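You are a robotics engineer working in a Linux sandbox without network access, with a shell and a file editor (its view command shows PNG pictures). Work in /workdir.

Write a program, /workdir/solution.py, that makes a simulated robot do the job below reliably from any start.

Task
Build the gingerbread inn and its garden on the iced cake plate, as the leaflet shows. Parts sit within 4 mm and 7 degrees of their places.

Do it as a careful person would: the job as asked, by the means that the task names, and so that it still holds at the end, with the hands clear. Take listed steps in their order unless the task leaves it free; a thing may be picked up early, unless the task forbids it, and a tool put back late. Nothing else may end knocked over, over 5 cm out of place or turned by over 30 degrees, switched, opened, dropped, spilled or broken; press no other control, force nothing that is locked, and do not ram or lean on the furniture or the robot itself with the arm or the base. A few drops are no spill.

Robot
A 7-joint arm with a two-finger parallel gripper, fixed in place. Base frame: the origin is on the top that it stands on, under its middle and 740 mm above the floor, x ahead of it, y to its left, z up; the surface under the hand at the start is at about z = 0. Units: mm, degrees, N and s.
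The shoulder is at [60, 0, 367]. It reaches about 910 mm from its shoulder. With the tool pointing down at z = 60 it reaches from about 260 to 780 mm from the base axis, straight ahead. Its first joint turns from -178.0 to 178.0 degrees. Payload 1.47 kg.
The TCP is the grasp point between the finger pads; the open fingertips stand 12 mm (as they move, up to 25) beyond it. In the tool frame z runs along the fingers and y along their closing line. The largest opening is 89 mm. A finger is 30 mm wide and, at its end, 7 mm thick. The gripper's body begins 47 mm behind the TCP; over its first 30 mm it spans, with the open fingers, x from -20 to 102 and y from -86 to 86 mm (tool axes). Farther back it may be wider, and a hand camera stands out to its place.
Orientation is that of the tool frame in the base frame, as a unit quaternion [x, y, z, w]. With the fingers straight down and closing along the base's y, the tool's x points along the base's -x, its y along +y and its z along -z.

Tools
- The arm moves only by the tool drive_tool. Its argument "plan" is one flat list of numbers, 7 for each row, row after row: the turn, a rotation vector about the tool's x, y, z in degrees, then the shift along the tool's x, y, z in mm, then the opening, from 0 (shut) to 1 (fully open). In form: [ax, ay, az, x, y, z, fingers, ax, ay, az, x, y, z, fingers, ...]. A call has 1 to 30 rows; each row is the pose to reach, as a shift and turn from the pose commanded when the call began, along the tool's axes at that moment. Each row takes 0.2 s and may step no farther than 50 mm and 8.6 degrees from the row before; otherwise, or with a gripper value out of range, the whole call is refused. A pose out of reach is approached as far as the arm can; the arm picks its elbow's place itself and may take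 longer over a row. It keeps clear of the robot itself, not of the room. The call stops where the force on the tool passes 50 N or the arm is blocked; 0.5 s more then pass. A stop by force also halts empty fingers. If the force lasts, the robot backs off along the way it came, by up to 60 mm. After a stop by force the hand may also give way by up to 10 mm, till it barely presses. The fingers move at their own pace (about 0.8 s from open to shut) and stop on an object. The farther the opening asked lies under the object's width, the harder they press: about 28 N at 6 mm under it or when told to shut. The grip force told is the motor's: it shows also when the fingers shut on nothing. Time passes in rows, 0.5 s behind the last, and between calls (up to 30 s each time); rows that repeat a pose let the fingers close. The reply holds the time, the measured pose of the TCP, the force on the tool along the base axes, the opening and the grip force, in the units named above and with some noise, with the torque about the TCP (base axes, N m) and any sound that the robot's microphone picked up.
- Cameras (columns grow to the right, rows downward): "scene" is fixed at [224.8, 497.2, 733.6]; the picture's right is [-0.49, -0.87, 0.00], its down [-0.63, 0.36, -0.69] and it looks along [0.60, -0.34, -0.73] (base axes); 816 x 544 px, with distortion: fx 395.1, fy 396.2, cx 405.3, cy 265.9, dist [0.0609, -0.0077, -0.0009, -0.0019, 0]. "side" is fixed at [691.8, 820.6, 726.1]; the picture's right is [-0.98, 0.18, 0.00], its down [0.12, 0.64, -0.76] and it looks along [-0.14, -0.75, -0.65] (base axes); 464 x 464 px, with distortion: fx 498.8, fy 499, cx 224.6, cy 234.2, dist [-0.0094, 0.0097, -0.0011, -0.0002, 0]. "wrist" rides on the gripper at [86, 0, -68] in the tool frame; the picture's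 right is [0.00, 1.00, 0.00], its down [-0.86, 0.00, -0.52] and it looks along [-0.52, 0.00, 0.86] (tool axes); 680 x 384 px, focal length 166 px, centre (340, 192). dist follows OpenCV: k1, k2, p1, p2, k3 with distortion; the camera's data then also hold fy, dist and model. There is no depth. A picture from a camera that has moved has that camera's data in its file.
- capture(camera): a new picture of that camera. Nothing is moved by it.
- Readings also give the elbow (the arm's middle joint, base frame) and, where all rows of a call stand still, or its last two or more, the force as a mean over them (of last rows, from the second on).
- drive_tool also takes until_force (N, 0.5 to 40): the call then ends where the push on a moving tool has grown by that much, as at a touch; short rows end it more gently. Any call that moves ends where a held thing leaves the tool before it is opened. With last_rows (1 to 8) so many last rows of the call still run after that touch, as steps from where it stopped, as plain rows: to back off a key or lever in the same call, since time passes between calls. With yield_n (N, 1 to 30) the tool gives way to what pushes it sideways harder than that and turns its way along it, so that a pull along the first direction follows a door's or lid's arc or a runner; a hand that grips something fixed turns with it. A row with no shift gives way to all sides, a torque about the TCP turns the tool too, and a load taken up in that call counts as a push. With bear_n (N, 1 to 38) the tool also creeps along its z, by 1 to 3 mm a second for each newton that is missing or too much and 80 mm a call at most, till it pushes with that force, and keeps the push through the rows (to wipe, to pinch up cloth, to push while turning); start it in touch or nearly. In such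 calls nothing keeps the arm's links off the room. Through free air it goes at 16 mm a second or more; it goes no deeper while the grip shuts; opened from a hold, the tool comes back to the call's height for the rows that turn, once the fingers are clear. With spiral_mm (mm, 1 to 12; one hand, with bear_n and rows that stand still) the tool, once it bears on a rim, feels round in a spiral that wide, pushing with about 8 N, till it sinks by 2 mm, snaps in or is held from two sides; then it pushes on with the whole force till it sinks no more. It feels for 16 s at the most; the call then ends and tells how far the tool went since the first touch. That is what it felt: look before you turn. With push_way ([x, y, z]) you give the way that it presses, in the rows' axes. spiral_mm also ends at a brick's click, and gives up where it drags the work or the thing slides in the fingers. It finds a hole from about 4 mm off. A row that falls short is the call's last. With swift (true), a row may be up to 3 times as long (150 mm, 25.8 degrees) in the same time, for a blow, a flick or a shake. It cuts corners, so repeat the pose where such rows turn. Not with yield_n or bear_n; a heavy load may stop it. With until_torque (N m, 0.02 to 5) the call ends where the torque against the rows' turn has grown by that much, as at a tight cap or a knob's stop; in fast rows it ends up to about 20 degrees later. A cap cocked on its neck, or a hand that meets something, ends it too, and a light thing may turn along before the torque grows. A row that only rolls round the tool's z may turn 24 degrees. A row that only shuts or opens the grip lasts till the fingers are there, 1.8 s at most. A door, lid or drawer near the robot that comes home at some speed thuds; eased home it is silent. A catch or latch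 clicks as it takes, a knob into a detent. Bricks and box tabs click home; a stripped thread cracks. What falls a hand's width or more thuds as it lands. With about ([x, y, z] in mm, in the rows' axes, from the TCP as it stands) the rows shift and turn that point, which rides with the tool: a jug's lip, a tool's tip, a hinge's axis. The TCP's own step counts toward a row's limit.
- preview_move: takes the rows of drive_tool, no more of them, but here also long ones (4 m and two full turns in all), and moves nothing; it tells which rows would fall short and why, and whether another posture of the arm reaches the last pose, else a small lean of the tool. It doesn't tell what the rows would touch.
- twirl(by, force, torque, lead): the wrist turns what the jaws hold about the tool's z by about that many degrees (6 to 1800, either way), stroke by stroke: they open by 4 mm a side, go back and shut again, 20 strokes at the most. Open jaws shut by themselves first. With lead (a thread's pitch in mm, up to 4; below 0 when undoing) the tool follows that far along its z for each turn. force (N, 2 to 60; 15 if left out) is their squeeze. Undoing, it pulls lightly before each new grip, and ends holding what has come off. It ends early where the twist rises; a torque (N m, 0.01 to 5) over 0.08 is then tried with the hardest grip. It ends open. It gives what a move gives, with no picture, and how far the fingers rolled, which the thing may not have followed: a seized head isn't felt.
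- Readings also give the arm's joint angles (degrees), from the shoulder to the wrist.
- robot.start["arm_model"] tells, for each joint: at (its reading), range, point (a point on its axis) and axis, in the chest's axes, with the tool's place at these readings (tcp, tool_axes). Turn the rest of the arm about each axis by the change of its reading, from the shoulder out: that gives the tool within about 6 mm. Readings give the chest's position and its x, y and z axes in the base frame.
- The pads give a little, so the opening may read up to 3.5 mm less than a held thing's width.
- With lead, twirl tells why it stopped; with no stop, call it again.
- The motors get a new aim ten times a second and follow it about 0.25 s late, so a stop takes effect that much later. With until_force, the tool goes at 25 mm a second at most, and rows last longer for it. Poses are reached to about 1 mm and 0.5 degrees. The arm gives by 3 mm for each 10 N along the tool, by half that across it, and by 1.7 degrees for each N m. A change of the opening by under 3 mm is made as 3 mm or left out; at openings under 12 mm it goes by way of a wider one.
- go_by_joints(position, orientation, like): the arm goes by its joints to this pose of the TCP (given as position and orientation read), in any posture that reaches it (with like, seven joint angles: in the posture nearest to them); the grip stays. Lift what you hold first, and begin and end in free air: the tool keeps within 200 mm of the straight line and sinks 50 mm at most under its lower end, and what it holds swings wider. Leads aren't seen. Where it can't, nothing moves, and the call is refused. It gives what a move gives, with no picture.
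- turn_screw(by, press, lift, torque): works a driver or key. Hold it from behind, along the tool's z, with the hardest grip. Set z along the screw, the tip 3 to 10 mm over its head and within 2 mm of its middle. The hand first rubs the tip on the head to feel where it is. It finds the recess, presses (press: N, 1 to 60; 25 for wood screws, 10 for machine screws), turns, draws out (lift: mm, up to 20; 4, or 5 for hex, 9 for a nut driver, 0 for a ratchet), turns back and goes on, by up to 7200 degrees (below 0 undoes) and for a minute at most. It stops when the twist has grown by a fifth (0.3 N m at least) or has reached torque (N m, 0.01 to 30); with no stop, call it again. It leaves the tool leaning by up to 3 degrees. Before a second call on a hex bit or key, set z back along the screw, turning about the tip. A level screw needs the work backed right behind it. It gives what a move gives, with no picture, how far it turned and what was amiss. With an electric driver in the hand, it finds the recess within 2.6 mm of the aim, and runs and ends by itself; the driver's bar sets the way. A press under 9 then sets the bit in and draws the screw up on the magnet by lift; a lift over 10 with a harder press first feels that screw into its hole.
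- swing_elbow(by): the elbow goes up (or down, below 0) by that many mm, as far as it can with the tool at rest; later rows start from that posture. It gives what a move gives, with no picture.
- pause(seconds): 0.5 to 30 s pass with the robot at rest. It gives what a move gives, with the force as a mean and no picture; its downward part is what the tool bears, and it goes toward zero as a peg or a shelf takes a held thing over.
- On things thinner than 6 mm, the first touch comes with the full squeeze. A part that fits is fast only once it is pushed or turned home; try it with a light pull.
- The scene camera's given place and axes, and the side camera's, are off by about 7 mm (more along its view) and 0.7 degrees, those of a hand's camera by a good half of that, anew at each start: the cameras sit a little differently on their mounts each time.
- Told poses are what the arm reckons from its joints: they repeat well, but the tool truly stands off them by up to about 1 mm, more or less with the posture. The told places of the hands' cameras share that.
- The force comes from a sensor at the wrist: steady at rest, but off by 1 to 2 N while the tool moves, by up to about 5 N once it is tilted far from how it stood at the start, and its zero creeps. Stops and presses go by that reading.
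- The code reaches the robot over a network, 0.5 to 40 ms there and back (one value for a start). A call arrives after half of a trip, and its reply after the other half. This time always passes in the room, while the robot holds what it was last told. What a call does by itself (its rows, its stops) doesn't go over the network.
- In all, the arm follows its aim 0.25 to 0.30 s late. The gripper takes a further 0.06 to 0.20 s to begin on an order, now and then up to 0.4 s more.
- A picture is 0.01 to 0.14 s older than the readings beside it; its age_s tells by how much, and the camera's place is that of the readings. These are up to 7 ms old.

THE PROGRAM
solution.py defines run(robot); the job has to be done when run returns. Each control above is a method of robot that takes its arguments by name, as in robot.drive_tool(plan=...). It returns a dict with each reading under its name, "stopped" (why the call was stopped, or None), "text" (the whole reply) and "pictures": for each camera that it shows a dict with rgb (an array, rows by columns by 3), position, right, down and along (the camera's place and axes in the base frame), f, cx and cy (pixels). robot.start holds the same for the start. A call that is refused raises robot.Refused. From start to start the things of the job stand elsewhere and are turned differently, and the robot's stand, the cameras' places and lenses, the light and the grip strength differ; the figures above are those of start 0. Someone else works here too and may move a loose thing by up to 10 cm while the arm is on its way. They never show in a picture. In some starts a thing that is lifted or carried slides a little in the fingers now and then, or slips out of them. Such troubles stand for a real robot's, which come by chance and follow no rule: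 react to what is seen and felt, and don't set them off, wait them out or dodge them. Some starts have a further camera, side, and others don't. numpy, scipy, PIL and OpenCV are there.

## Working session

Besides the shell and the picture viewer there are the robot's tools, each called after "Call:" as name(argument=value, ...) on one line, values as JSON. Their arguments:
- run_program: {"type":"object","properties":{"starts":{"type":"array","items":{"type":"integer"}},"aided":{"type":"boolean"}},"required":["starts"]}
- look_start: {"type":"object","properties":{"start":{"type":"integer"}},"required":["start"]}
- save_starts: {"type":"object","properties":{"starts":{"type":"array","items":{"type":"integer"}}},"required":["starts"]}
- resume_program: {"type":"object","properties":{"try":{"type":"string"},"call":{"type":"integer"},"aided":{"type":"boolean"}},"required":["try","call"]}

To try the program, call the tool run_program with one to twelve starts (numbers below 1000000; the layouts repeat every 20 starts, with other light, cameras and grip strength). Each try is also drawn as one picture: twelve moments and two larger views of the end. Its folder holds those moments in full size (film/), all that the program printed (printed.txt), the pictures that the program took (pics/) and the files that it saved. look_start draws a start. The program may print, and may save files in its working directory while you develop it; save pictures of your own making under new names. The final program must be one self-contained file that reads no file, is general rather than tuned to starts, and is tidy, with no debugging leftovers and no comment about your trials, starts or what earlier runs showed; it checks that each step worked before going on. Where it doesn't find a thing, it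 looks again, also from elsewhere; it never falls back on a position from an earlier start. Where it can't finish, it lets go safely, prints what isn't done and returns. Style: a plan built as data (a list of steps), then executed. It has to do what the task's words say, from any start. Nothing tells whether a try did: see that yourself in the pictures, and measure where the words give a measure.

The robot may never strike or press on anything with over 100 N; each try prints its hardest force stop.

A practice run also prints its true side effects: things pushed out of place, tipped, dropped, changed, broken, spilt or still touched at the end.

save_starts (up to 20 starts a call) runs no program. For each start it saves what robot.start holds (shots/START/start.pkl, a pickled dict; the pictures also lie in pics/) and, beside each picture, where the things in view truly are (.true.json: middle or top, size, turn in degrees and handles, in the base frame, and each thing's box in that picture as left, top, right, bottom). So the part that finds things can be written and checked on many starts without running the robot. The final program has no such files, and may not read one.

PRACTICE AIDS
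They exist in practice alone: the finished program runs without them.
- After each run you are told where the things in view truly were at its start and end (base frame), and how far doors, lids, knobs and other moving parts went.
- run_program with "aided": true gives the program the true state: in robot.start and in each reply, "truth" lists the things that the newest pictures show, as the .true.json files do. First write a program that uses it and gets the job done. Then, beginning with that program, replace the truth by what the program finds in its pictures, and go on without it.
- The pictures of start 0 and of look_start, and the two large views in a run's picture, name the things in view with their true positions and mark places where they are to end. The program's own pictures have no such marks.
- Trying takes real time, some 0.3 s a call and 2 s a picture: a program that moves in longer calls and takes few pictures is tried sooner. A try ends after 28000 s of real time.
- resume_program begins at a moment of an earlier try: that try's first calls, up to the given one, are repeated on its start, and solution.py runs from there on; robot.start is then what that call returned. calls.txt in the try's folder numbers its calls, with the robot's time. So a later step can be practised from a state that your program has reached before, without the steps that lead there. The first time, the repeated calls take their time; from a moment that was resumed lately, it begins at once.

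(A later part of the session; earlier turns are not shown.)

```bash
cd /workdir && cat src/c_vis.py
```

```text
# ---------------------------------------------------------------- pictures

# Each stuff's colour as log(red / green), log(blue / green) and a scaled log of its brightness.
COLOURS = {
    "board": (-0.25, -0.09, 0.0), "icing": (0.02, -0.06, 0.2), "wood": (0.24, -0.4, 0.11),
    "path": (0.31, -0.45, 0.08), "biscuit": (0.55, -0.55, -0.17), "fir": (-0.44, -0.66, -0.2),
    "mint": (0.06, -0.1, 0.18), "red": (1.2, -0.17, -0.06), "yellow": (0.28, -1.45, -0.02),
    "purple": (0.58, 0.62, -0.01), "orange": (0.7, -0.95, -0.02), "finger": (0.02, -0.06, -0.45),
    "stripe": (0.55, -0.15, 0.05), "other": (0.1, -0.15, 0.2),
}
TRIMS = {"biscuit": "icing", "fir": "icing", "mint": "stripe"}
STUFFS = list(COLOURS)
PALETTE = np.array([COLOURS[s] for s in STUFFS])


def tints(rgb):
    log = np.log(np.maximum(rgb, 0) + 8.0)
    return np.stack([log[..., 0] - log[..., 1], log[..., 2] - log[..., 1], 0.1 * log.sum(-1) - 1.4], -1)


class View:
    """A picture with its camera. A hand camera sits on a mount, which rides on the tool as it then stood."""

    def __init__(self, picture, mount=None, opening=OPEN):
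        self.rgb = np.asarray(picture["rgb"], np.float32)[..., :3]
        self.size = self.rgb.shape[1::-1]
        self.focal = np.array([picture["f"], picture.get("fy", picture["f"])], float)
        self.centre = np.array([picture["cx"], picture["cy"]], float) - 0.5
        self.dist = np.array(picture["dist"], float) if picture.get("dist") is not None else None
        told = shift(*picture["position"])
        told[:3, :3] = Rotation.from_matrix(np.array([picture[k] for k in ("right", "down", "along")]).T).as_matrix()
        self.carrier = Frame(told @ inv(MOUNT) if mount else told)
        self.mount = mount or Frame(np.eye(4))
        self.hand = hand_solids(self.carrier, opening) if mount else []
        grid = np.dstack(np.meshgrid(np.arange(self.size[0]), np.arange(self.size[1]))).astype(np.float32)
        self.rays = ((grid - self.centre) / self.focal).astype(np.float32)
        if self.dist is not None:
            goal = self.rays.copy()
            for _ in range(6):
                self.rays += goal - self.bend(self.rays)

    @property
    def pose(self):
        """The camera's frame: right, down and along."""
        return self.carrier.pose @ self.mount.pose

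    def bend(self, q):
        k1, k2, p1, p2, k3 = self.dist
        x, y = q[..., 0], q[..., 1]
        r2 = np.minimum(x * x + y * y, 2.5)
        gain = 1 + r2 * (k1 + r2 * (k2 + r2 * k3))
        return np.stack([x * gain + 2 * p1 * x * y + p2 * (r2 + 2 * x * x),
                         y * gain + p1 * (r2 + 2 * y * y) + 2 * p2 * x * y], -1)

    def pixels(self, points):
        """Pixels of points given in the camera's frame."""
        q = points[..., :2] / np.maximum(points[..., 2:], 1e-3)
        return (q if self.dist is None else self.bend(q)) * self.focal + self.centre

    def project(self, points):
        return self.pixels(apply(inv(self.pose), points))

    def inside(self, uv, margin=1):
        return ((uv >= margin) & (uv <= np.array(self.size) - 1 - margin)).all(-1)

    def sample(self, uv, image=None):
        flat = uv.reshape(-1, uv.shape[-2], 2).astype(np.float32)
        image = self.rgb if image is None else image
        out = cv2.remap(image, flat, None, cv2.INTER_LINEAR, borderMode=cv2.BORDER_REPLICATE)
        return out.reshape(uv.shape[:-1] + image.shape[2:])

    def clip(self, polygon):
        """The part of a polygon (camera's frame) that lies in the picture's pyramid."""
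        wide, high = 1.05 * np.array(self.size) / 2 / self.focal + 0.05
        for plane in ((1, 0, wide), (-1, 0, wide), (0, 1, high), (0, -1, high)):
            side = polygon @ plane
            if (side > 0).all():
                continue
            kept = []
            for i in range(len(polygon)):
                if side[i - 1] * side[i] < 0:
                    kept.append(polygon[i - 1] + (polygon[i] - polygon[i - 1]) * side[i - 1] / (side[i - 1] - side[i]))
                if side[i] > 0:
                    kept.append(polygon[i])
            if len(kept) < 3:
                return None
            polygon = np.array(kept)
        return polygon

    def draw(self, bodies):
        """For each pixel the number of the body that shows there (or -1), and 1 / depth."""
        label = np.full(self.size[::-1], -1, np.int16)
        near = np.zeros(self.size[::-1], np.float32)
        back = inv(self.pose)
        for number, body in enumerate(bodies):
            T, shape = back @ body.pose, body.shape
            points = apply(T, shape.points)
            uv = self.pixels(points)
            seen = self.inside(uv, -10) & (points[:, 2] > 1)
            if not seen.any() and (points[:, 2].max() < 1 or np.ptp(shape.points, axis=0).max() < 70):
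                continue
            normals = shape.normals @ T[:3, :3].T
            reach = (normals * apply(T, shape.anchors)).sum(1)
            for k in np.flatnonzero(reach < -1e-3):
                face = shape.faces[k]
                corners = uv[face]
                if not seen[face].all() or (self.dist is not None and np.ptp(corners, axis=0).max() > 120):
                    polygon = self.clip(points[face])
                    if polygon is None:
                        continue
                    polygon = np.linspace(polygon, np.roll(polygon, -1, 0), 6, False, axis=1).reshape(-1, 3)
                    corners = self.pixels(polygon)
                x0, y0 = np.maximum(corners.min(0).astype(int), 0)
                x1, y1 = np.minimum(corners.max(0).astype(int) + 2, self.size)
                if x1 <= x0 or y1 <= y0:
                    continue
                mask = np.zeros((y1 - y0, x1 - x0), np.uint8)
                cv2.fillPoly(mask, [np.rint((corners - (x0, y0)) * 16).astype(np.int32)], 1, cv2.LINE_8, 4)
                n = normals[k] / reach[k]
                depth = np.minimum(self.rays[y0:y1, x0:x1] @ n[:2].astype(np.float32) + n[2],
                                   1 / max(points[face, 2].min(), 1))
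                front = (mask > 0) & (depth > near[y0:y1, x0:x1])
                near[y0:y1, x0:x1][front] = depth[front]
                label[y0:y1, x0:x1][front] = number
        return label, near


def lookup(image, uv):
    x = np.clip(np.rint(uv[..., 0]).astype(int), 0, image.shape[1] - 1)
    y = np.clip(np.rint(uv[..., 1]).astype(int), 0, image.shape[0] - 1)
    return image[y, x]


class Edges:
    """Points on a body's visible edges in one view, each with the edge that the picture shows near it."""

    def __init__(self, view, bodies, number, drawn, reach, creases=False, spacing=3.0):
        self.view, self.body = view, bodies[number]
        self.expected = 0
        if self.lay_out(bodies, number, drawn, creases, spacing):
            self.search(reach)
        else:
            self.points, self.seen, self.out, self.plain = np.zeros((0, 3)), np.zeros((0, 2)), np.zeros((0, 2)), np.zeros(0, bool)

    def lay_out(self, bodies, number, drawn, creases, spacing):
        view, shape = self.view, self.body.shape
        label, near = drawn
        T = inv(view.pose) @ self.body.pose
        eye = inv(T)[:3, 3]
        facing = (shape.normals * (eye - shape.anchors)).sum(1) > 0
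        left, right = facing[shape.edges[:, 2]], facing[shape.edges[:, 3]]
        chosen = (left != right) | (left & right & shape.creased & creases)
        edges, rim, left = shape.edges[chosen], (left != right)[chosen], left[chosen]
        ends = np.where(left[:, None], edges[:, :2], edges[:, 1::-1])
        a, b = shape.points[ends[:, 0]], shape.points[ends[:, 1]]
        pa, pb = apply(T, a), apply(T, b)
        length = np.minimum(norm(view.pixels(pa) - view.pixels(pb), axis=1), 500)
        counts = (length / spacing + 0.7).astype(int)
        which = np.repeat(np.arange(len(edges)), counts)
        if not len(which):
            return False
        share = (np.arange(len(which)) - (np.cumsum(counts) - counts)[which] + 0.5) / counts[which]
        seen = pa[which] + (pb - pa)[which] * share[:, None]
        uv = view.pixels(seen)
        along = view.pixels(seen + 1e-3 * (pb - pa)[which]) - uv
        along /= np.maximum(norm(along, axis=1), 1e-9)[:, None]
        out = np.c_[-along[:, 1], along[:, 0]]
        keep = view.inside(uv, 5) & (seen[:, 2] > 15)
        keep &= (lookup(label, uv - 1.5 * out) == number) & (lookup(label, uv - 0.4 * out) == number)
        beyond = lookup(label, uv + 2 * out)
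        farthest = np.minimum(lookup(near, uv + 1.5 * out), lookup(near, uv))
        keep &= farthest * (0.975 * seen[:, 2] - 1) < 1
        stuffs = np.array([STUFFS.index(b.stuff) for b in bodies] + [-1])
        keep &= (stuffs[beyond] == stuffs[lookup(label, uv + 3.2 * out)]) & (beyond >= 0)
        keep &= stuffs[beyond] != STUFFS.index("other")
        self.step = PALETTE[stuffs[beyond]] - PALETTE[stuffs[number]]
        self.plain = norm(self.step, axis=1) < 0.2
        keep &= np.where(self.plain, creases, rim[which])
        self.points = (a[which] + (b - a)[which] * share[:, None])[keep]
        self.uv, self.out, self.step, self.plain = uv[keep], out[keep], self.step[keep], self.plain[keep]
        self.expected = int((~self.plain).sum())
        return keep.any()

    def search(self, reach):
        """Finds the colour step by its hue, then places it to a fraction of a pixel by its steepest rise."""
        view, rows = self.view, np.arange(len(self.points))
        along = self.out[:, ::-1] * (1, -1)

        def profiles(middle, offsets):
            line = middle[:, None] + offsets[:, None] * self.out[:, None]
            return sum(view.sample(line + k * along[:, None]) for k in (-1, 0, 1)) / 3

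        offsets = np.arange(-reach - 1.5, reach + 1.6, 0.5)
        tint = tints(profiles(self.uv, offsets))
        change = tint[:, 6:] - tint[:, :-6]
        size = np.maximum(norm(self.step, axis=1), 0.2)[:, None]
        rise = (change * self.step[:, None]).sum(-1) / size
        astray = np.sqrt(np.maximum((change ** 2).sum(-1) - rise ** 2, 0))
        score = (np.minimum(rise, 1.3 * size) - 0.4 * astray) / size
        best = np.argmax(score * (1 - 0.3 * (offsets[3:-3] / reach) ** 2), 1)
        found = self.plain | (score[rows, best] > 0.3)
        middle = self.uv + np.where(self.plain, 0, offsets[3:-3][best])[:, None] * self.out

        offsets = np.arange(-2.5, 2.51, 0.25)
        line = profiles(middle, offsets)
        contrast = line[:, -4:].mean(1) - line[:, :4].mean(1)
        size = np.maximum(norm(contrast, axis=1), 1e-6)
        level = (line * contrast[:, None]).sum(-1) / size[:, None]
        slope = level[:, 4:] - level[:, :-4]
        peak = 2 + np.argmax(slope[:, 2:-2], 1)
        top = slope[rows, peak]
        weight = np.maximum(slope - 0.4 * top[:, None], 0) * (abs(np.arange(slope.shape[1]) - peak[:, None]) <= 4)
        place = (weight * offsets[2:-2]).sum(1) / np.maximum(weight.sum(1), 1e-6)
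        found &= top > np.where(self.plain, 9, 5)
        self.seen = (middle + place[:, None] * self.out)[found]
        for name in ("points", "out", "plain"):
            setattr(self, name, getattr(self, name)[found])


class Marks:
    """The edge points of several bodies in one view, taken together in the frame that they ride on."""

    def __init__(self, view, frame, edges):
        self.view, self.frame = view, frame
        self.points = np.vstack([apply(inv(frame.pose) @ e.body.pose, e.points) for e in edges])
        self.seen, self.out, self.plain = (np.concatenate([getattr(e, k) for e in edges]) for k in ("seen", "out", "plain"))
        self.expected = sum(e.expected for e in edges)

    def misfit(self):
        """Pixels from each edge point to the edge seen."""
        uv = self.view.pixels(apply(inv(self.view.pose) @ self.frame.pose, self.points))
        return ((uv - self.seen) * self.out).sum(1)

    def hits(self):
        return int((abs(self.misfit()[~self.plain]) < 1.2).sum())


def solve(misfit, spread, start, tolerance, rounds=3):
    """Robust least squares. misfit(x) is in pixels; spread is how far each x is expected to lie from 0."""
    x = np.array(start, float)
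    for _ in range(rounds):
        r = misfit(x)
        J = np.array([(misfit(x + 1e-3 * e) - r) / 1e-3 for e in np.eye(len(x))]).T
        dx = np.zeros(len(x))
        for _ in range(8):
            w = 1 / (1 + ((r + J @ dx) / tolerance) ** 2) ** 2 / (1.5 * tolerance) ** 2
            H = J.T @ (J * w[:, None]) + np.diag(spread ** -2)
            dx = -np.linalg.solve(H, J.T @ (w * r) + x / spread ** 2)
        x += dx
        if abs(dx).max() < 0.05:
            break
    return x


def adjust(views, bodies, loose, reaches):
    """Moves the loose frames, each within its six spreads, till the bodies on them cover their edges in the
    views. reaches are the search widths of the rounds, in pixels. Gives each frame's edge points found
    and expected."""
    frames, spread = list(loose), np.concatenate(list(loose.values())).astype(float)
    starts = [f.local for f in frames]

    def settle(x):
        for n, frame in enumerate(frames):
            frame.local = starts[n] @ from_six(x[6 * n:6 * n + 6])

    def misfit(x):
        settle(x)
        return np.concatenate([m.misfit() for m in marks] + [np.zeros(1)])

    x = np.zeros(len(spread))
    for reach in reaches:
        marks = []
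        for view in views:
            shown = bodies + view.hand
            drawn = view.draw(shown)
            found = collections.defaultdict(list)
            for number in np.unique(drawn[0][drawn[0] >= 0]):
                body = shown[number]
                alone = body in loose or (isinstance(body, Part) and body.local is not body.home)
                frame = body if alone else body.parent
                if frame in loose and body.name not in ("table", "hand") and body.stuff != "other":
                    found[frame].append(Edges(view, shown, number, drawn, reach, creases=reach <= 2))
            marks += [Marks(view, frame, edges) for frame, edges in found.items()]
        x = solve(misfit, spread, x, max(0.7, reach / 3))
        settle(x)
    return {f: (sum(m.hits() for m in marks if m.frame is f), sum(m.expected for m in marks if m.frame is f))
            for f in frames}


def map_of(views, grid, mark):
    """Lays the views over a grid of points; mark turns tints into values. Gives their mean and where it holds."""
    total, count = 0.0, 0.0
    for view in views:
        points = apply(inv(view.pose), grid)
        uv = view.pixels(points)
        seen = view.inside(uv) & (points[..., 2] > 0.3 * norm(points, axis=-1))
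        if view.hand:
            seen &= lookup(view.draw(view.hand)[0], uv) < 0
        total = total + mark(tints(view.sample(uv, cv2.GaussianBlur(view.rgb, (0, 0), 1.0)))) * seen
        count = count + seen
    return (total / np.maximum(count, 1)).astype(np.float32), count > 0


def best_match(values, corner, step, pattern, radius, yaws):
    """Slides and turns pattern(x, y) over a map. Gives the best score (1 at most) and the pose in the plane."""
    half = int(radius / step) + 1
    x, y = np.meshgrid(*[np.arange(-half, half + 1) * step] * 2)
    padded = cv2.copyMakeBorder(values, half, half, half, half, cv2.BORDER_CONSTANT)
    best = (-np.inf, None)
    for yaw in yaws:
        c, s = np.cos(np.radians(yaw)), np.sin(np.radians(yaw))
        template = pattern(c * x + s * y, c * y - s * x).astype(np.float32)
        _, score, _, (i, j) = cv2.minMaxLoc(cv2.matchTemplate(padded, template, cv2.TM_CCORR))
        if score / abs(template).sum() > best[0]:
            best = (score / abs(template).sum(), shift(corner[0] + i * step, corner[1] + j * step) @ turn("z", yaw))
    return best


def find_board(views):
    """The teal board with the white plate in it, anywhere on the table: a score and its pose."""
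    step = 6.0
    x, y = np.meshgrid(np.arange(-500, 1100, step), np.arange(-1000, 1000, step))

    def teal(tint):
        return np.where(abs(tint[..., 1]) < 0.4, np.clip(-8 * tint[..., 0] - 0.8, -1, 1), -1)

    def pattern(x, y):
        def on(x1, y0, y1):
            return (abs(x) < x1) & (y > y0) & (y < y1)
        return np.select([on(160, -112, 112), on(390, -210, 119.5), on(430, -250, 160)], [-1, 1, -1], 0)

    values = map_of(views, np.dstack([x, y, np.full(x.shape, BOARD_TOP + 4)]), teal)[0]
    yaw = heading(best_match(values, (x.min(), y.min()), step, pattern, 500, range(0, 360, 6))[1][:, 0])
    return best_match(values, (x.min(), y.min()), step, pattern, 500, yaw + np.arange(-5, 5.1, 1))
```

```bash
cd /workdir && cat dbg.py fake.py all.sh st.py ed.py
```

```text
# ==== development hooks (not part of the final program)
import pickle, time, traceback
np.set_printoptions(precision=1, suppress=True, linewidth=200)
_LOG = open("log.txt", "w", buffering=1)
_S = dict(b=None, pics=0, t=0, call=0, truth=None, n=0)
def log(*a): print(f"[{_S['call']:3d} {_S['t']:6.1f}]", *a, file=_LOG)
def _frames(b): return dict(board=b.board, plate=b.plate, mount=b.arm.mount, hand=b.arm.hand, **{f"{p.name}#{i}": p for i, p in enumerate(b.parts)})
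def _name(f):
    return next((k for k, v in _frames(_S['b']).items() if v is f), None)
def _state(b): return {k: (f.local.copy(), _name(f.parent) if f.parent is not None else None) for k, f in _frames(b).items()}
_vinit = View.__init__
def _vi(self, picture, mount=None, opening=OPEN):
    _vinit(self, picture, mount, opening); self.call, self.opening = _S['call'], opening
    self.cam = 'wrist' if mount else ('scene' if self.size[0] > 600 else 'side')
View.__init__ = _vi
_adj = adjust
_ADJ = []
def adjust(views, bodies, loose, reaches, *a, **k):
    b = _S['b']; before = _state(b); st = {f: f.local for f in loose}; t = time.process_time()
    vs = [(v.call, v.cam, v.opening, v.carrier.local.copy()) for v in views]
    r = _S['adj'] = _adj(views, bodies, loose, reaches, *a, **k)
    _ADJ.append(dict(views=vs, before=before, after=_state(b), loose={_name(f): s for f, s in loose.items() if _name(f)}, reaches=reaches, carriers=[v.carrier.local.copy() for v in views]))
    pickle.dump(_ADJ, open("adj.pkl", "wb"))
    log(f"  fit{len(_ADJ)-1}", " | ".join(f"{_name(f) or 'view'} {to_six(inv(st[f]) @ f.local)} {r[f] if r[f][1] else ''}" for f in loose), f"{time.process_time()-t:.1f}s")
    return r
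class _Robot:
    def __init__(self, robot): self._r = robot; self.start = robot.start; self.Refused = robot.Refused
    def __getattr__(self, name):
        f = getattr(self._r, name)
        def call(**k):
            r = f(**k); _S['call'] += 1; _S['t'] = r.get('t', _S['t'])
            if 'truth' in r: _S['truth'] = r['truth']
            if name == 'capture' and r.get('truth'): _S['pending'] = r['truth']
            if name != 'capture':
                b = _S['b']; P = inv(b.plate.pose)
                log(f"    {name[:5]} n{len(k.get('plan', []))//7} {dict((a, v) for a, v in k.items() if a != 'plan') or ''} at {apply(P, r['position'])} F {P[:3,:3] @ r['contact_force']} w {r['grip_width']} g {r['gripper_force']} J {np.rint(r['joint angles']).astype(int)}", (r['stopped'] or '')[:70],
                    ' // '.join(l for l in r['text'].split('\n') if not l.startswith('stopped') and l.split(':')[0] not in ('t', 'mean force', 'position', 'orientation', 'contact_force', 'moment', 'grip_width', 'gripper_force', 'joint angles', 'elbow', "joints allow a turn about the tool's z of", 'chest position', 'chest axes')))
            return r
        return call
_KIND = {'gingerbread side wall': 'wall', 'gingerbread gable': 'gable', 'gingerbread roof': 'roof', 'split fir biscuit': 'split fir', 'pointed fir biscuit': 'pointed fir', 'gingerbread fence': 'fence', 'gingerbread sign': 'sign', 'short peppermint stick': 'stick'}
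_look = Arm.look
def _lk(self, *a, **k):
    v = _look(self, *a, **k); b = _S['b']; tr = _S.pop('pending', None); out = []
    for t in tr or []:
        ps = [p for p in b.parts if p.kind == _KIND.get(t['name'])]
        if not ps: continue
        mid = lambda p: apply(p.pose, (p.shape.points.min(0) + p.shape.points.max(0)) / 2)
        p = min(ps, key=lambda p: norm(mid(p) - t['centre'])); e = (t['centre'] - mid(p)) @ p.pose[:3, :3]
        if p is b.held or norm(e) > 3: out.append(f"{_name(p)} {e} tilt {t['tilt']}/{np.degrees(np.arccos(min(1, p.pose[2, 2]))):.0f} yaw {(t['yaw'] - heading(p.pose[:, 0]) + 90) % 180 - 90:.0f}")
    if out and _S['call'] > 12: log("      truth-model:", " ; ".join(out[:4]))
    return v
Arm.look = _lk
def _trace(name):
    f = getattr(Builder, name)
    def g(self, *a, **k):
        d = [(_name(x) if isinstance(x, Frame) else f"{x.kind}@{x.place[:2,3]}" if isinstance(x, Step) else f"c{x.cost:.0f} tool{to_six(x.tool @ DOWN)}" if isinstance(x, Grip) else '') for x in a]
        log(name, *d)
        try: return f(self, *a, **k)
        except Trouble as e:
            log("!! TROUBLE in", name, e); raise
    setattr(Builder, name, g)
for _n in ("survey", "pick", "put", "search", "recognise", "set_back", "doubt", "stand_up", "inspect"):
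    if hasattr(Builder, _n): _trace(_n)
_tw = Linkage.twist
def _twl(self, joints, poses):
    c = _tw(self, joints, poses); _S.setdefault('tw', []).append(c); return c
Linkage.twist = _twl
_tr = Builder.travel
def _trl(self, goal):
    _S['tw'] = []; t = time.process_time()
    try: return _tr(self, goal)
    finally:
        if len(_S['tw']) > 1: log("DETOUR", len(_S['tw']), f"direct {_S['tw'][0]:.0f} best {min(_S['tw']):.0f} {time.process_time() - t:.1f}s")
Builder.travel = _trl
_pres = presence
def presence(views, bodies):
    r = _S['pres'] = _pres(views, bodies); return r
_sits = Builder.sits
def _sl(self, part, place, views):
    ok = _sits(self, part, place, views); L = _ADJ[-1]['after'][_name(part)][0] if _ADJ else place; f, e = _S.get('adj', {}).get(part, (0, 0))
    mm, dg = apart(L @ shift(*part.middle), place @ shift(*part.middle))
    log("SITS", part.name, len(views), f"share {_S.get('pres', {}).get(part, 1):.2f} hits {f}/{e} off {mm:.1f} {dg:.1f}", "" if ok else "NO!"); return ok
Builder.sits = _sl
_feel = Arm.feel
def _fl(self, goal, *a, **k):
    import sys
    r = _feel(self, goal, *a, **k); fr = sys._getframe(1); b = _S['b']
    if fr.f_code.co_name == 'seat': g = fr.f_locals['goal']; log("SEAT", b.held.name, fr.f_locals['n'], f"{self.over(g):.1f}", (self.tool - g)[:3, 3] @ b.plate.pose[:3, :2])
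    if fr.f_code.co_name == 'pick':
        v = fr.f_locals; log("SHARES", f"{v['found']}/{v['expected']}", " ".join(f"{p.name[:3]}{'*' * (p is v['part'])}{'+' * (p.parent is b.plate)}:{s:.2f}" for p, s in v['shares'].items()))
    return r
Arm.feel = _fl
_binit = Builder.__init__
def _bi(self, robot): _S['b'] = self; _binit(self, robot)
Builder.__init__ = _bi
_run = run
def run(robot):
    try: _run(_Robot(robot))
    except Exception:
        log(traceback.format_exc()); print(traceback.format_exc()[-600:])
    b = _S['b']; log("END plate", to_six(b.plate.pose)); pickle.dump(_state(b), open("end.pkl", "wb"))
"""Offline stand-in: python3 fake.py START [event ...]; events: slide:N, slip:N, topple:N, move:N (N = pick number)"""
import sys,os,collections
from dev import start,plateT,np,cv2,Rot
import kin
sys.path.insert(0,'/workdir');N=int(sys.argv[1]);s0=start(N%20);P=plateT(N%20)
BLIND='blind' in sys.argv;sys.argv=[a for a in sys.argv if a!='blind']
if N>=20:
    g=np.random.default_rng(N);D=np.eye(4);D[:3,:3]=Rot.from_euler('z',g.uniform(-8,8),degrees=True).as_matrix();D[:2,3]=g.uniform(-15,15,2);P=P@D
os.makedirs('/tmp/fk'+sys.argv[1],exist_ok=True)
import load as L
os.chdir('/tmp/fk'+sys.argv[1])
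import solution as S
EV={int(e.split(':')[1]):e.split(':')[0] for e in sys.argv[2:]}
class Fake:
    class Refused(Exception):pass
    def __init__(s):
        s.W=L.Frame(P);s.fix=L.board_solids(s.W)+L.plate_solids(s.W);s.parts=L.kit_parts(s.W)
        s.hand=L.Frame(L.shift(*s0['position']));s.hand.local[:3,:3]=Rot.from_quat(s0['orientation']).as_matrix();s.open=88.9;s.held=None;s.q=kin.ik(s0['joint angles'],s.hand.local);s.Q=[];s.cnt=collections.Counter();s.n=0;s.t=0;s.ev=None
        s.start=s.reply();s.start['arm_model']=s0['arm_model'];s.start['chest position']=s0['chest position'];s.start['chest axes']=s0['chest axes'];s.start['pictures']={c:s.pic(c) for c in('wrist','scene')}
    def reply(s,stop=None,text=''):
        T=s.hand.local
        return {'t':s.t,'position':T[:3,3].tolist(),'orientation':Rot.from_matrix(T[:3,:3]).as_quat().tolist(),'grip_width':s.hw-1 if s.held else s.open,'gripper_force':4. if s.held else 0.,'contact_force':[0,0,0],'moment':[0,0,0],'joint angles':s.q.tolist(),'stopped':stop,'text':text,'pictures':{}}
    def pic(s,cam):
        p=dict(s0['pictures'][cam])
        if cam=='wrist':
            T=s.hand.local@L.MOUNT;p.update(position=T[:3,3],right=T[:3,0],down=T[:3,1],along=T[:3,2])
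        if BLIND: return p
        v=L.View(p,L.Frame(L.MOUNT) if cam=='wrist' else None,s.open);B=s.fix+s.parts+v.hand;lab=v.draw(B)[0]
        st=np.array([L.STUFFS.index(b.stuff) for b in B]+[L.STUFFS.index('wood')])[lab];y,x=np.indices(st.shape);st[(st==L.STUFFS.index('mint'))&((x+y)%12<3)]=L.STUFFS.index('stripe')
        c=L.PALETTE;g=((c[:,2]+1.4)*10-c[:,0]-c[:,1])/3;rgb=np.exp(np.c_[g+c[:,0],g,g+c[:,1]])-8
        p['rgb']=cv2.GaussianBlur(np.clip(rgb[st],0,255),(0,0),.7).astype(np.uint8);return p
    def capture(s,camera):
        r=s.reply();r['pictures']={camera:s.pic(camera)};return r
    def seats(s,p): return [p.home]+[T for _,k,st,pl in L.LEAFLET if (k,st)==(p.kind,p.stuff) for T in pl]
    def drive_tool(s,plan,until_force=None,**k):
        A=s.hand.local;rows=np.reshape(plan,(-1,7));last=np.eye(4);s.t+=.2*len(rows)+.5
        assert 1<=len(rows)<=30
        for r in rows:
            D=L.from_six(r[:6]);mm,dg=L.apart(last,D);last=D
            if mm>50 or dg>8.6 or not 0<=r[6]<=1: raise AssertionError(f'refused {mm} {dg} {r[6]}')
            was=s.hand.local;s.hand.local=A@D;s.open=r[6]*88.9;p=s.held
            s.q=kin.ik(kin.ik(s.q,L.blend(was,s.hand.local,.5)),s.hand.local,30);s.Q.append(np.r_[s.q,kin.fk(s.q,True)[2][3,2],s.t])
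            mm,dg=L.apart(kin.fk(s.q),s.hand.local)
            if mm>2 or dg>1: s.hand.local=kin.fk(s.q);s.cnt['REACH']+=1;return s.reply(text='out of reach')
            if p:
                mid=lambda T:L.apply(T,p.middle);near=min(s.seats(p),key=lambda T:L.norm(mid(P@T)-mid(p.pose)))
                if s.open>s.hw+1:
                    s.held=None;p.put(p.pose,s.W)
                    if L.norm(mid(P@near)-mid(p.pose))<15: p.local=near
                elif s.ev and p.pose[2,3]>s.z0+20:
                    e,s.ev=s.ev,None;print('EVENT',e,p.name)
                    if e=='slide': p.put(L.raised(p.pose,-7),s.hand)
                    elif e=='move':
                        q=s.parts[-2];q.local=L.shift(-25,25,0)@q.local
                    else:
                        s.held=None;p.parent=s.W;p.local=p.home@(L.shift(6,0,0)@L.turn('x',9) if e=='slip' and p.kind in L.OUTLINES else np.eye(4) if e=='slip' else L.shift(0,-13,p.width/2-(15.5 if p.kind=='ridge' else 0))@L.turn('z',170 if p.kind in L.ROUND else 0)@L.turn('x',90))
                        if e=='gone': p.local=L.shift(0,0,-700)
                        return s.reply('held thing left')
                elif until_force and L.norm((mid(P@near)-mid(p.pose))[:2])<10 and (mid(P@near)-mid(p.pose))[2]>1:
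                    s.hand.local=L.raised(s.hand.local,(mid(P@near)-mid(p.pose))[2]);return s.reply('force')
            else:
                for p in s.parts:
                    q=L.apply(L.inv(s.hand.local)@p.pose,L.cloud(p.shape));q=q[(abs(q[:,0])<15)&(q[:,2]>-15)&(q[:,2]<L.fingertip(s.open))&(abs(q[:,1])<s.open/2+8)]
                    if len(q) and np.ptp(q[:,1])>s.open+.3:
                        s.held=p;s.hw=np.ptp(q[:,1]) if np.ptp(q[:,1])>25 else p.width;p.put(p.pose,s.hand);s.n+=1;s.ev=EV.get(s.n);s.z0=p.pose[2,3];break
        return s.reply()
    def swing_elbow(s,by):
        s.t+=1;s.cnt['swing']+=1;z=lambda q:kin.fk(q,True)[2][3,2]
        for _ in range(30):
            n=np.linalg.svd(kin.fk(s.q,True)[1])[2][-1];c=max((kin.ik(s.q+k*n,s.hand.local) for k in(-4,4)),key=z)
            if z(c)<z(s.q)+.4:break
            s.q=c
        return s.reply()
    def go_by_joints(s,position,orientation,like):
        G=L.shift(*position);G[:3,:3]=Rot.from_quat(orientation).as_matrix();q=kin.ik(like,G,60);a,b=s.hand.local[:3,3],G[:3,3]
        W=np.array([kin.fk(s.q+(q-s.q)*u)[:3,3] for u in np.linspace(0,1,30)]);off=np.linalg.norm(W[:,None]-np.linspace(a,b,30),axis=2).min(1).max()
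        if off>200 or W[:,2].min()<min(a[2],b[2])-50 or L.apart(kin.fk(q),G)[0]>2:
            s.cnt['REFUSED']+=1;S.log('refused',s.q,q,off,W[:,2].min()-min(a[2],b[2]));raise s.Refused('no way')
        s.t+=1+abs(q-s.q).max()/60;s.cnt['joints']+=1;s.q=q;s.hand.local=G;return s.reply()
F=Fake()
if BLIND:
    def vinit(v,picture,mount=None,opening=0):
        v.carrier=L.Frame(F.hand.local);v.size=(0,0)
    S.View.__init__=vinit;S.find_board=lambda v:(1,P);S.adjust=lambda v,b,loose,r:{f:(1000,1000) for f in loose};S.presence=lambda v,b:{}
    S.locate=lambda v,part,*a:F.parts[S._S['b'].parts.index(part)].pose
S.run(F)
Q=np.array(F.Q);Q=Q[Q[:,8]>10];m=np.minimum(Q[:,:7]-kin.RANGE[:,0],kin.RANGE[:,1]-Q[:,:7]).min(0)
print(N,'t',round(F.t),'left',sum(not any(p.local is T for T in F.seats(p)[1:]) for p in F.parts),'margin',m.astype(int),'J6',int(Q[:,5].min()),'elbow',int(Q[:,7].min()),'step',int(abs(np.diff(Q[:,:7],axis=0)).max(1)[np.diff(Q[:,8])==0].max()),dict(F.cnt),[int(l.split('DETOUR')[1].split()[0]) for l in open('log.txt') if 'DETOUR' in l])
#!/bin/bash
export OMP_NUM_THREADS=1
seq $1 $2 | awk '$1%20!=9' | xargs -P2 -I{} sh -c "python3 fake.py {} blind $3 $4 $5 2>&1 | grep '^Step\|^[0-9]* t \|Error' | uniq | tail -3 | cut -c1-170"
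import re,sys,glob,collections,numpy as np
S=collections.defaultdict(list);SH=collections.defaultdict(list);H=collections.defaultdict(list)
for d in sorted(glob.glob(f'runs/{sys.argv[1]}*')):
    seat=[];final=False
    for l in open(d+'/log.txt'):
        t=l[13:].strip()
        if t.startswith('inspect'): final=True
        if m:=re.match(r'SEAT (.*?) (\d+) ([-\d.]+)',t):
            if m[2]=='0': seat.append([m[1]])
            seat[-1].append(m[3])
        if m:=re.match(r'SITS (.*?) (\d) share (\S+) hits (\d+)/(\d+) off (\S+) (\S+)',t):
            S[m[1].split()[-1]+'F'*final].append((float(m[3]),(int(m[4])+1)/(int(m[5])+1),float(m[6]),float(m[7])))
        if m:=re.match(r'SHARES (\d+)/(\d+)(.*)',t):
            for w in m[3].split():
                k,v=w.split(':');SH[k].append(float(v))
                if '*' in k: H[k].append(int(m[1])/max(1,int(m[2])))
    print(d[9:],' ; '.join(s[0]+' '+' '.join(s[1:]) for s in seat if len(s)>2))
if len(sys.argv)>2:
    for k,v in S.items():
        v=np.array(v);print(k,len(v),'share',np.sort(v[:,0])[:3],'hits',np.sort(v[:,1])[:3].round(2),'mm',np.sort(v[:,2])[-3:],'deg',np.sort(v[:,3])[-3:])
    print({k:sorted(v)[:3] for k,v in SH.items()});print({k:np.round(sorted(v)[:2],2).tolist() for k,v in H.items()})
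def sub(path,*pairs):
    s=open(path).read()
    for a,b in pairs:
        if isinstance(a,tuple):
            i=s.index(a[0]);j=s.index(a[1],i) if a[1] else len(s);s=s[:i]+b+s[j:]
        else:
            assert s.count(a)==1,(a,s.count(a));s=s.replace(a,b)
    open(path,'w').write(s)
```

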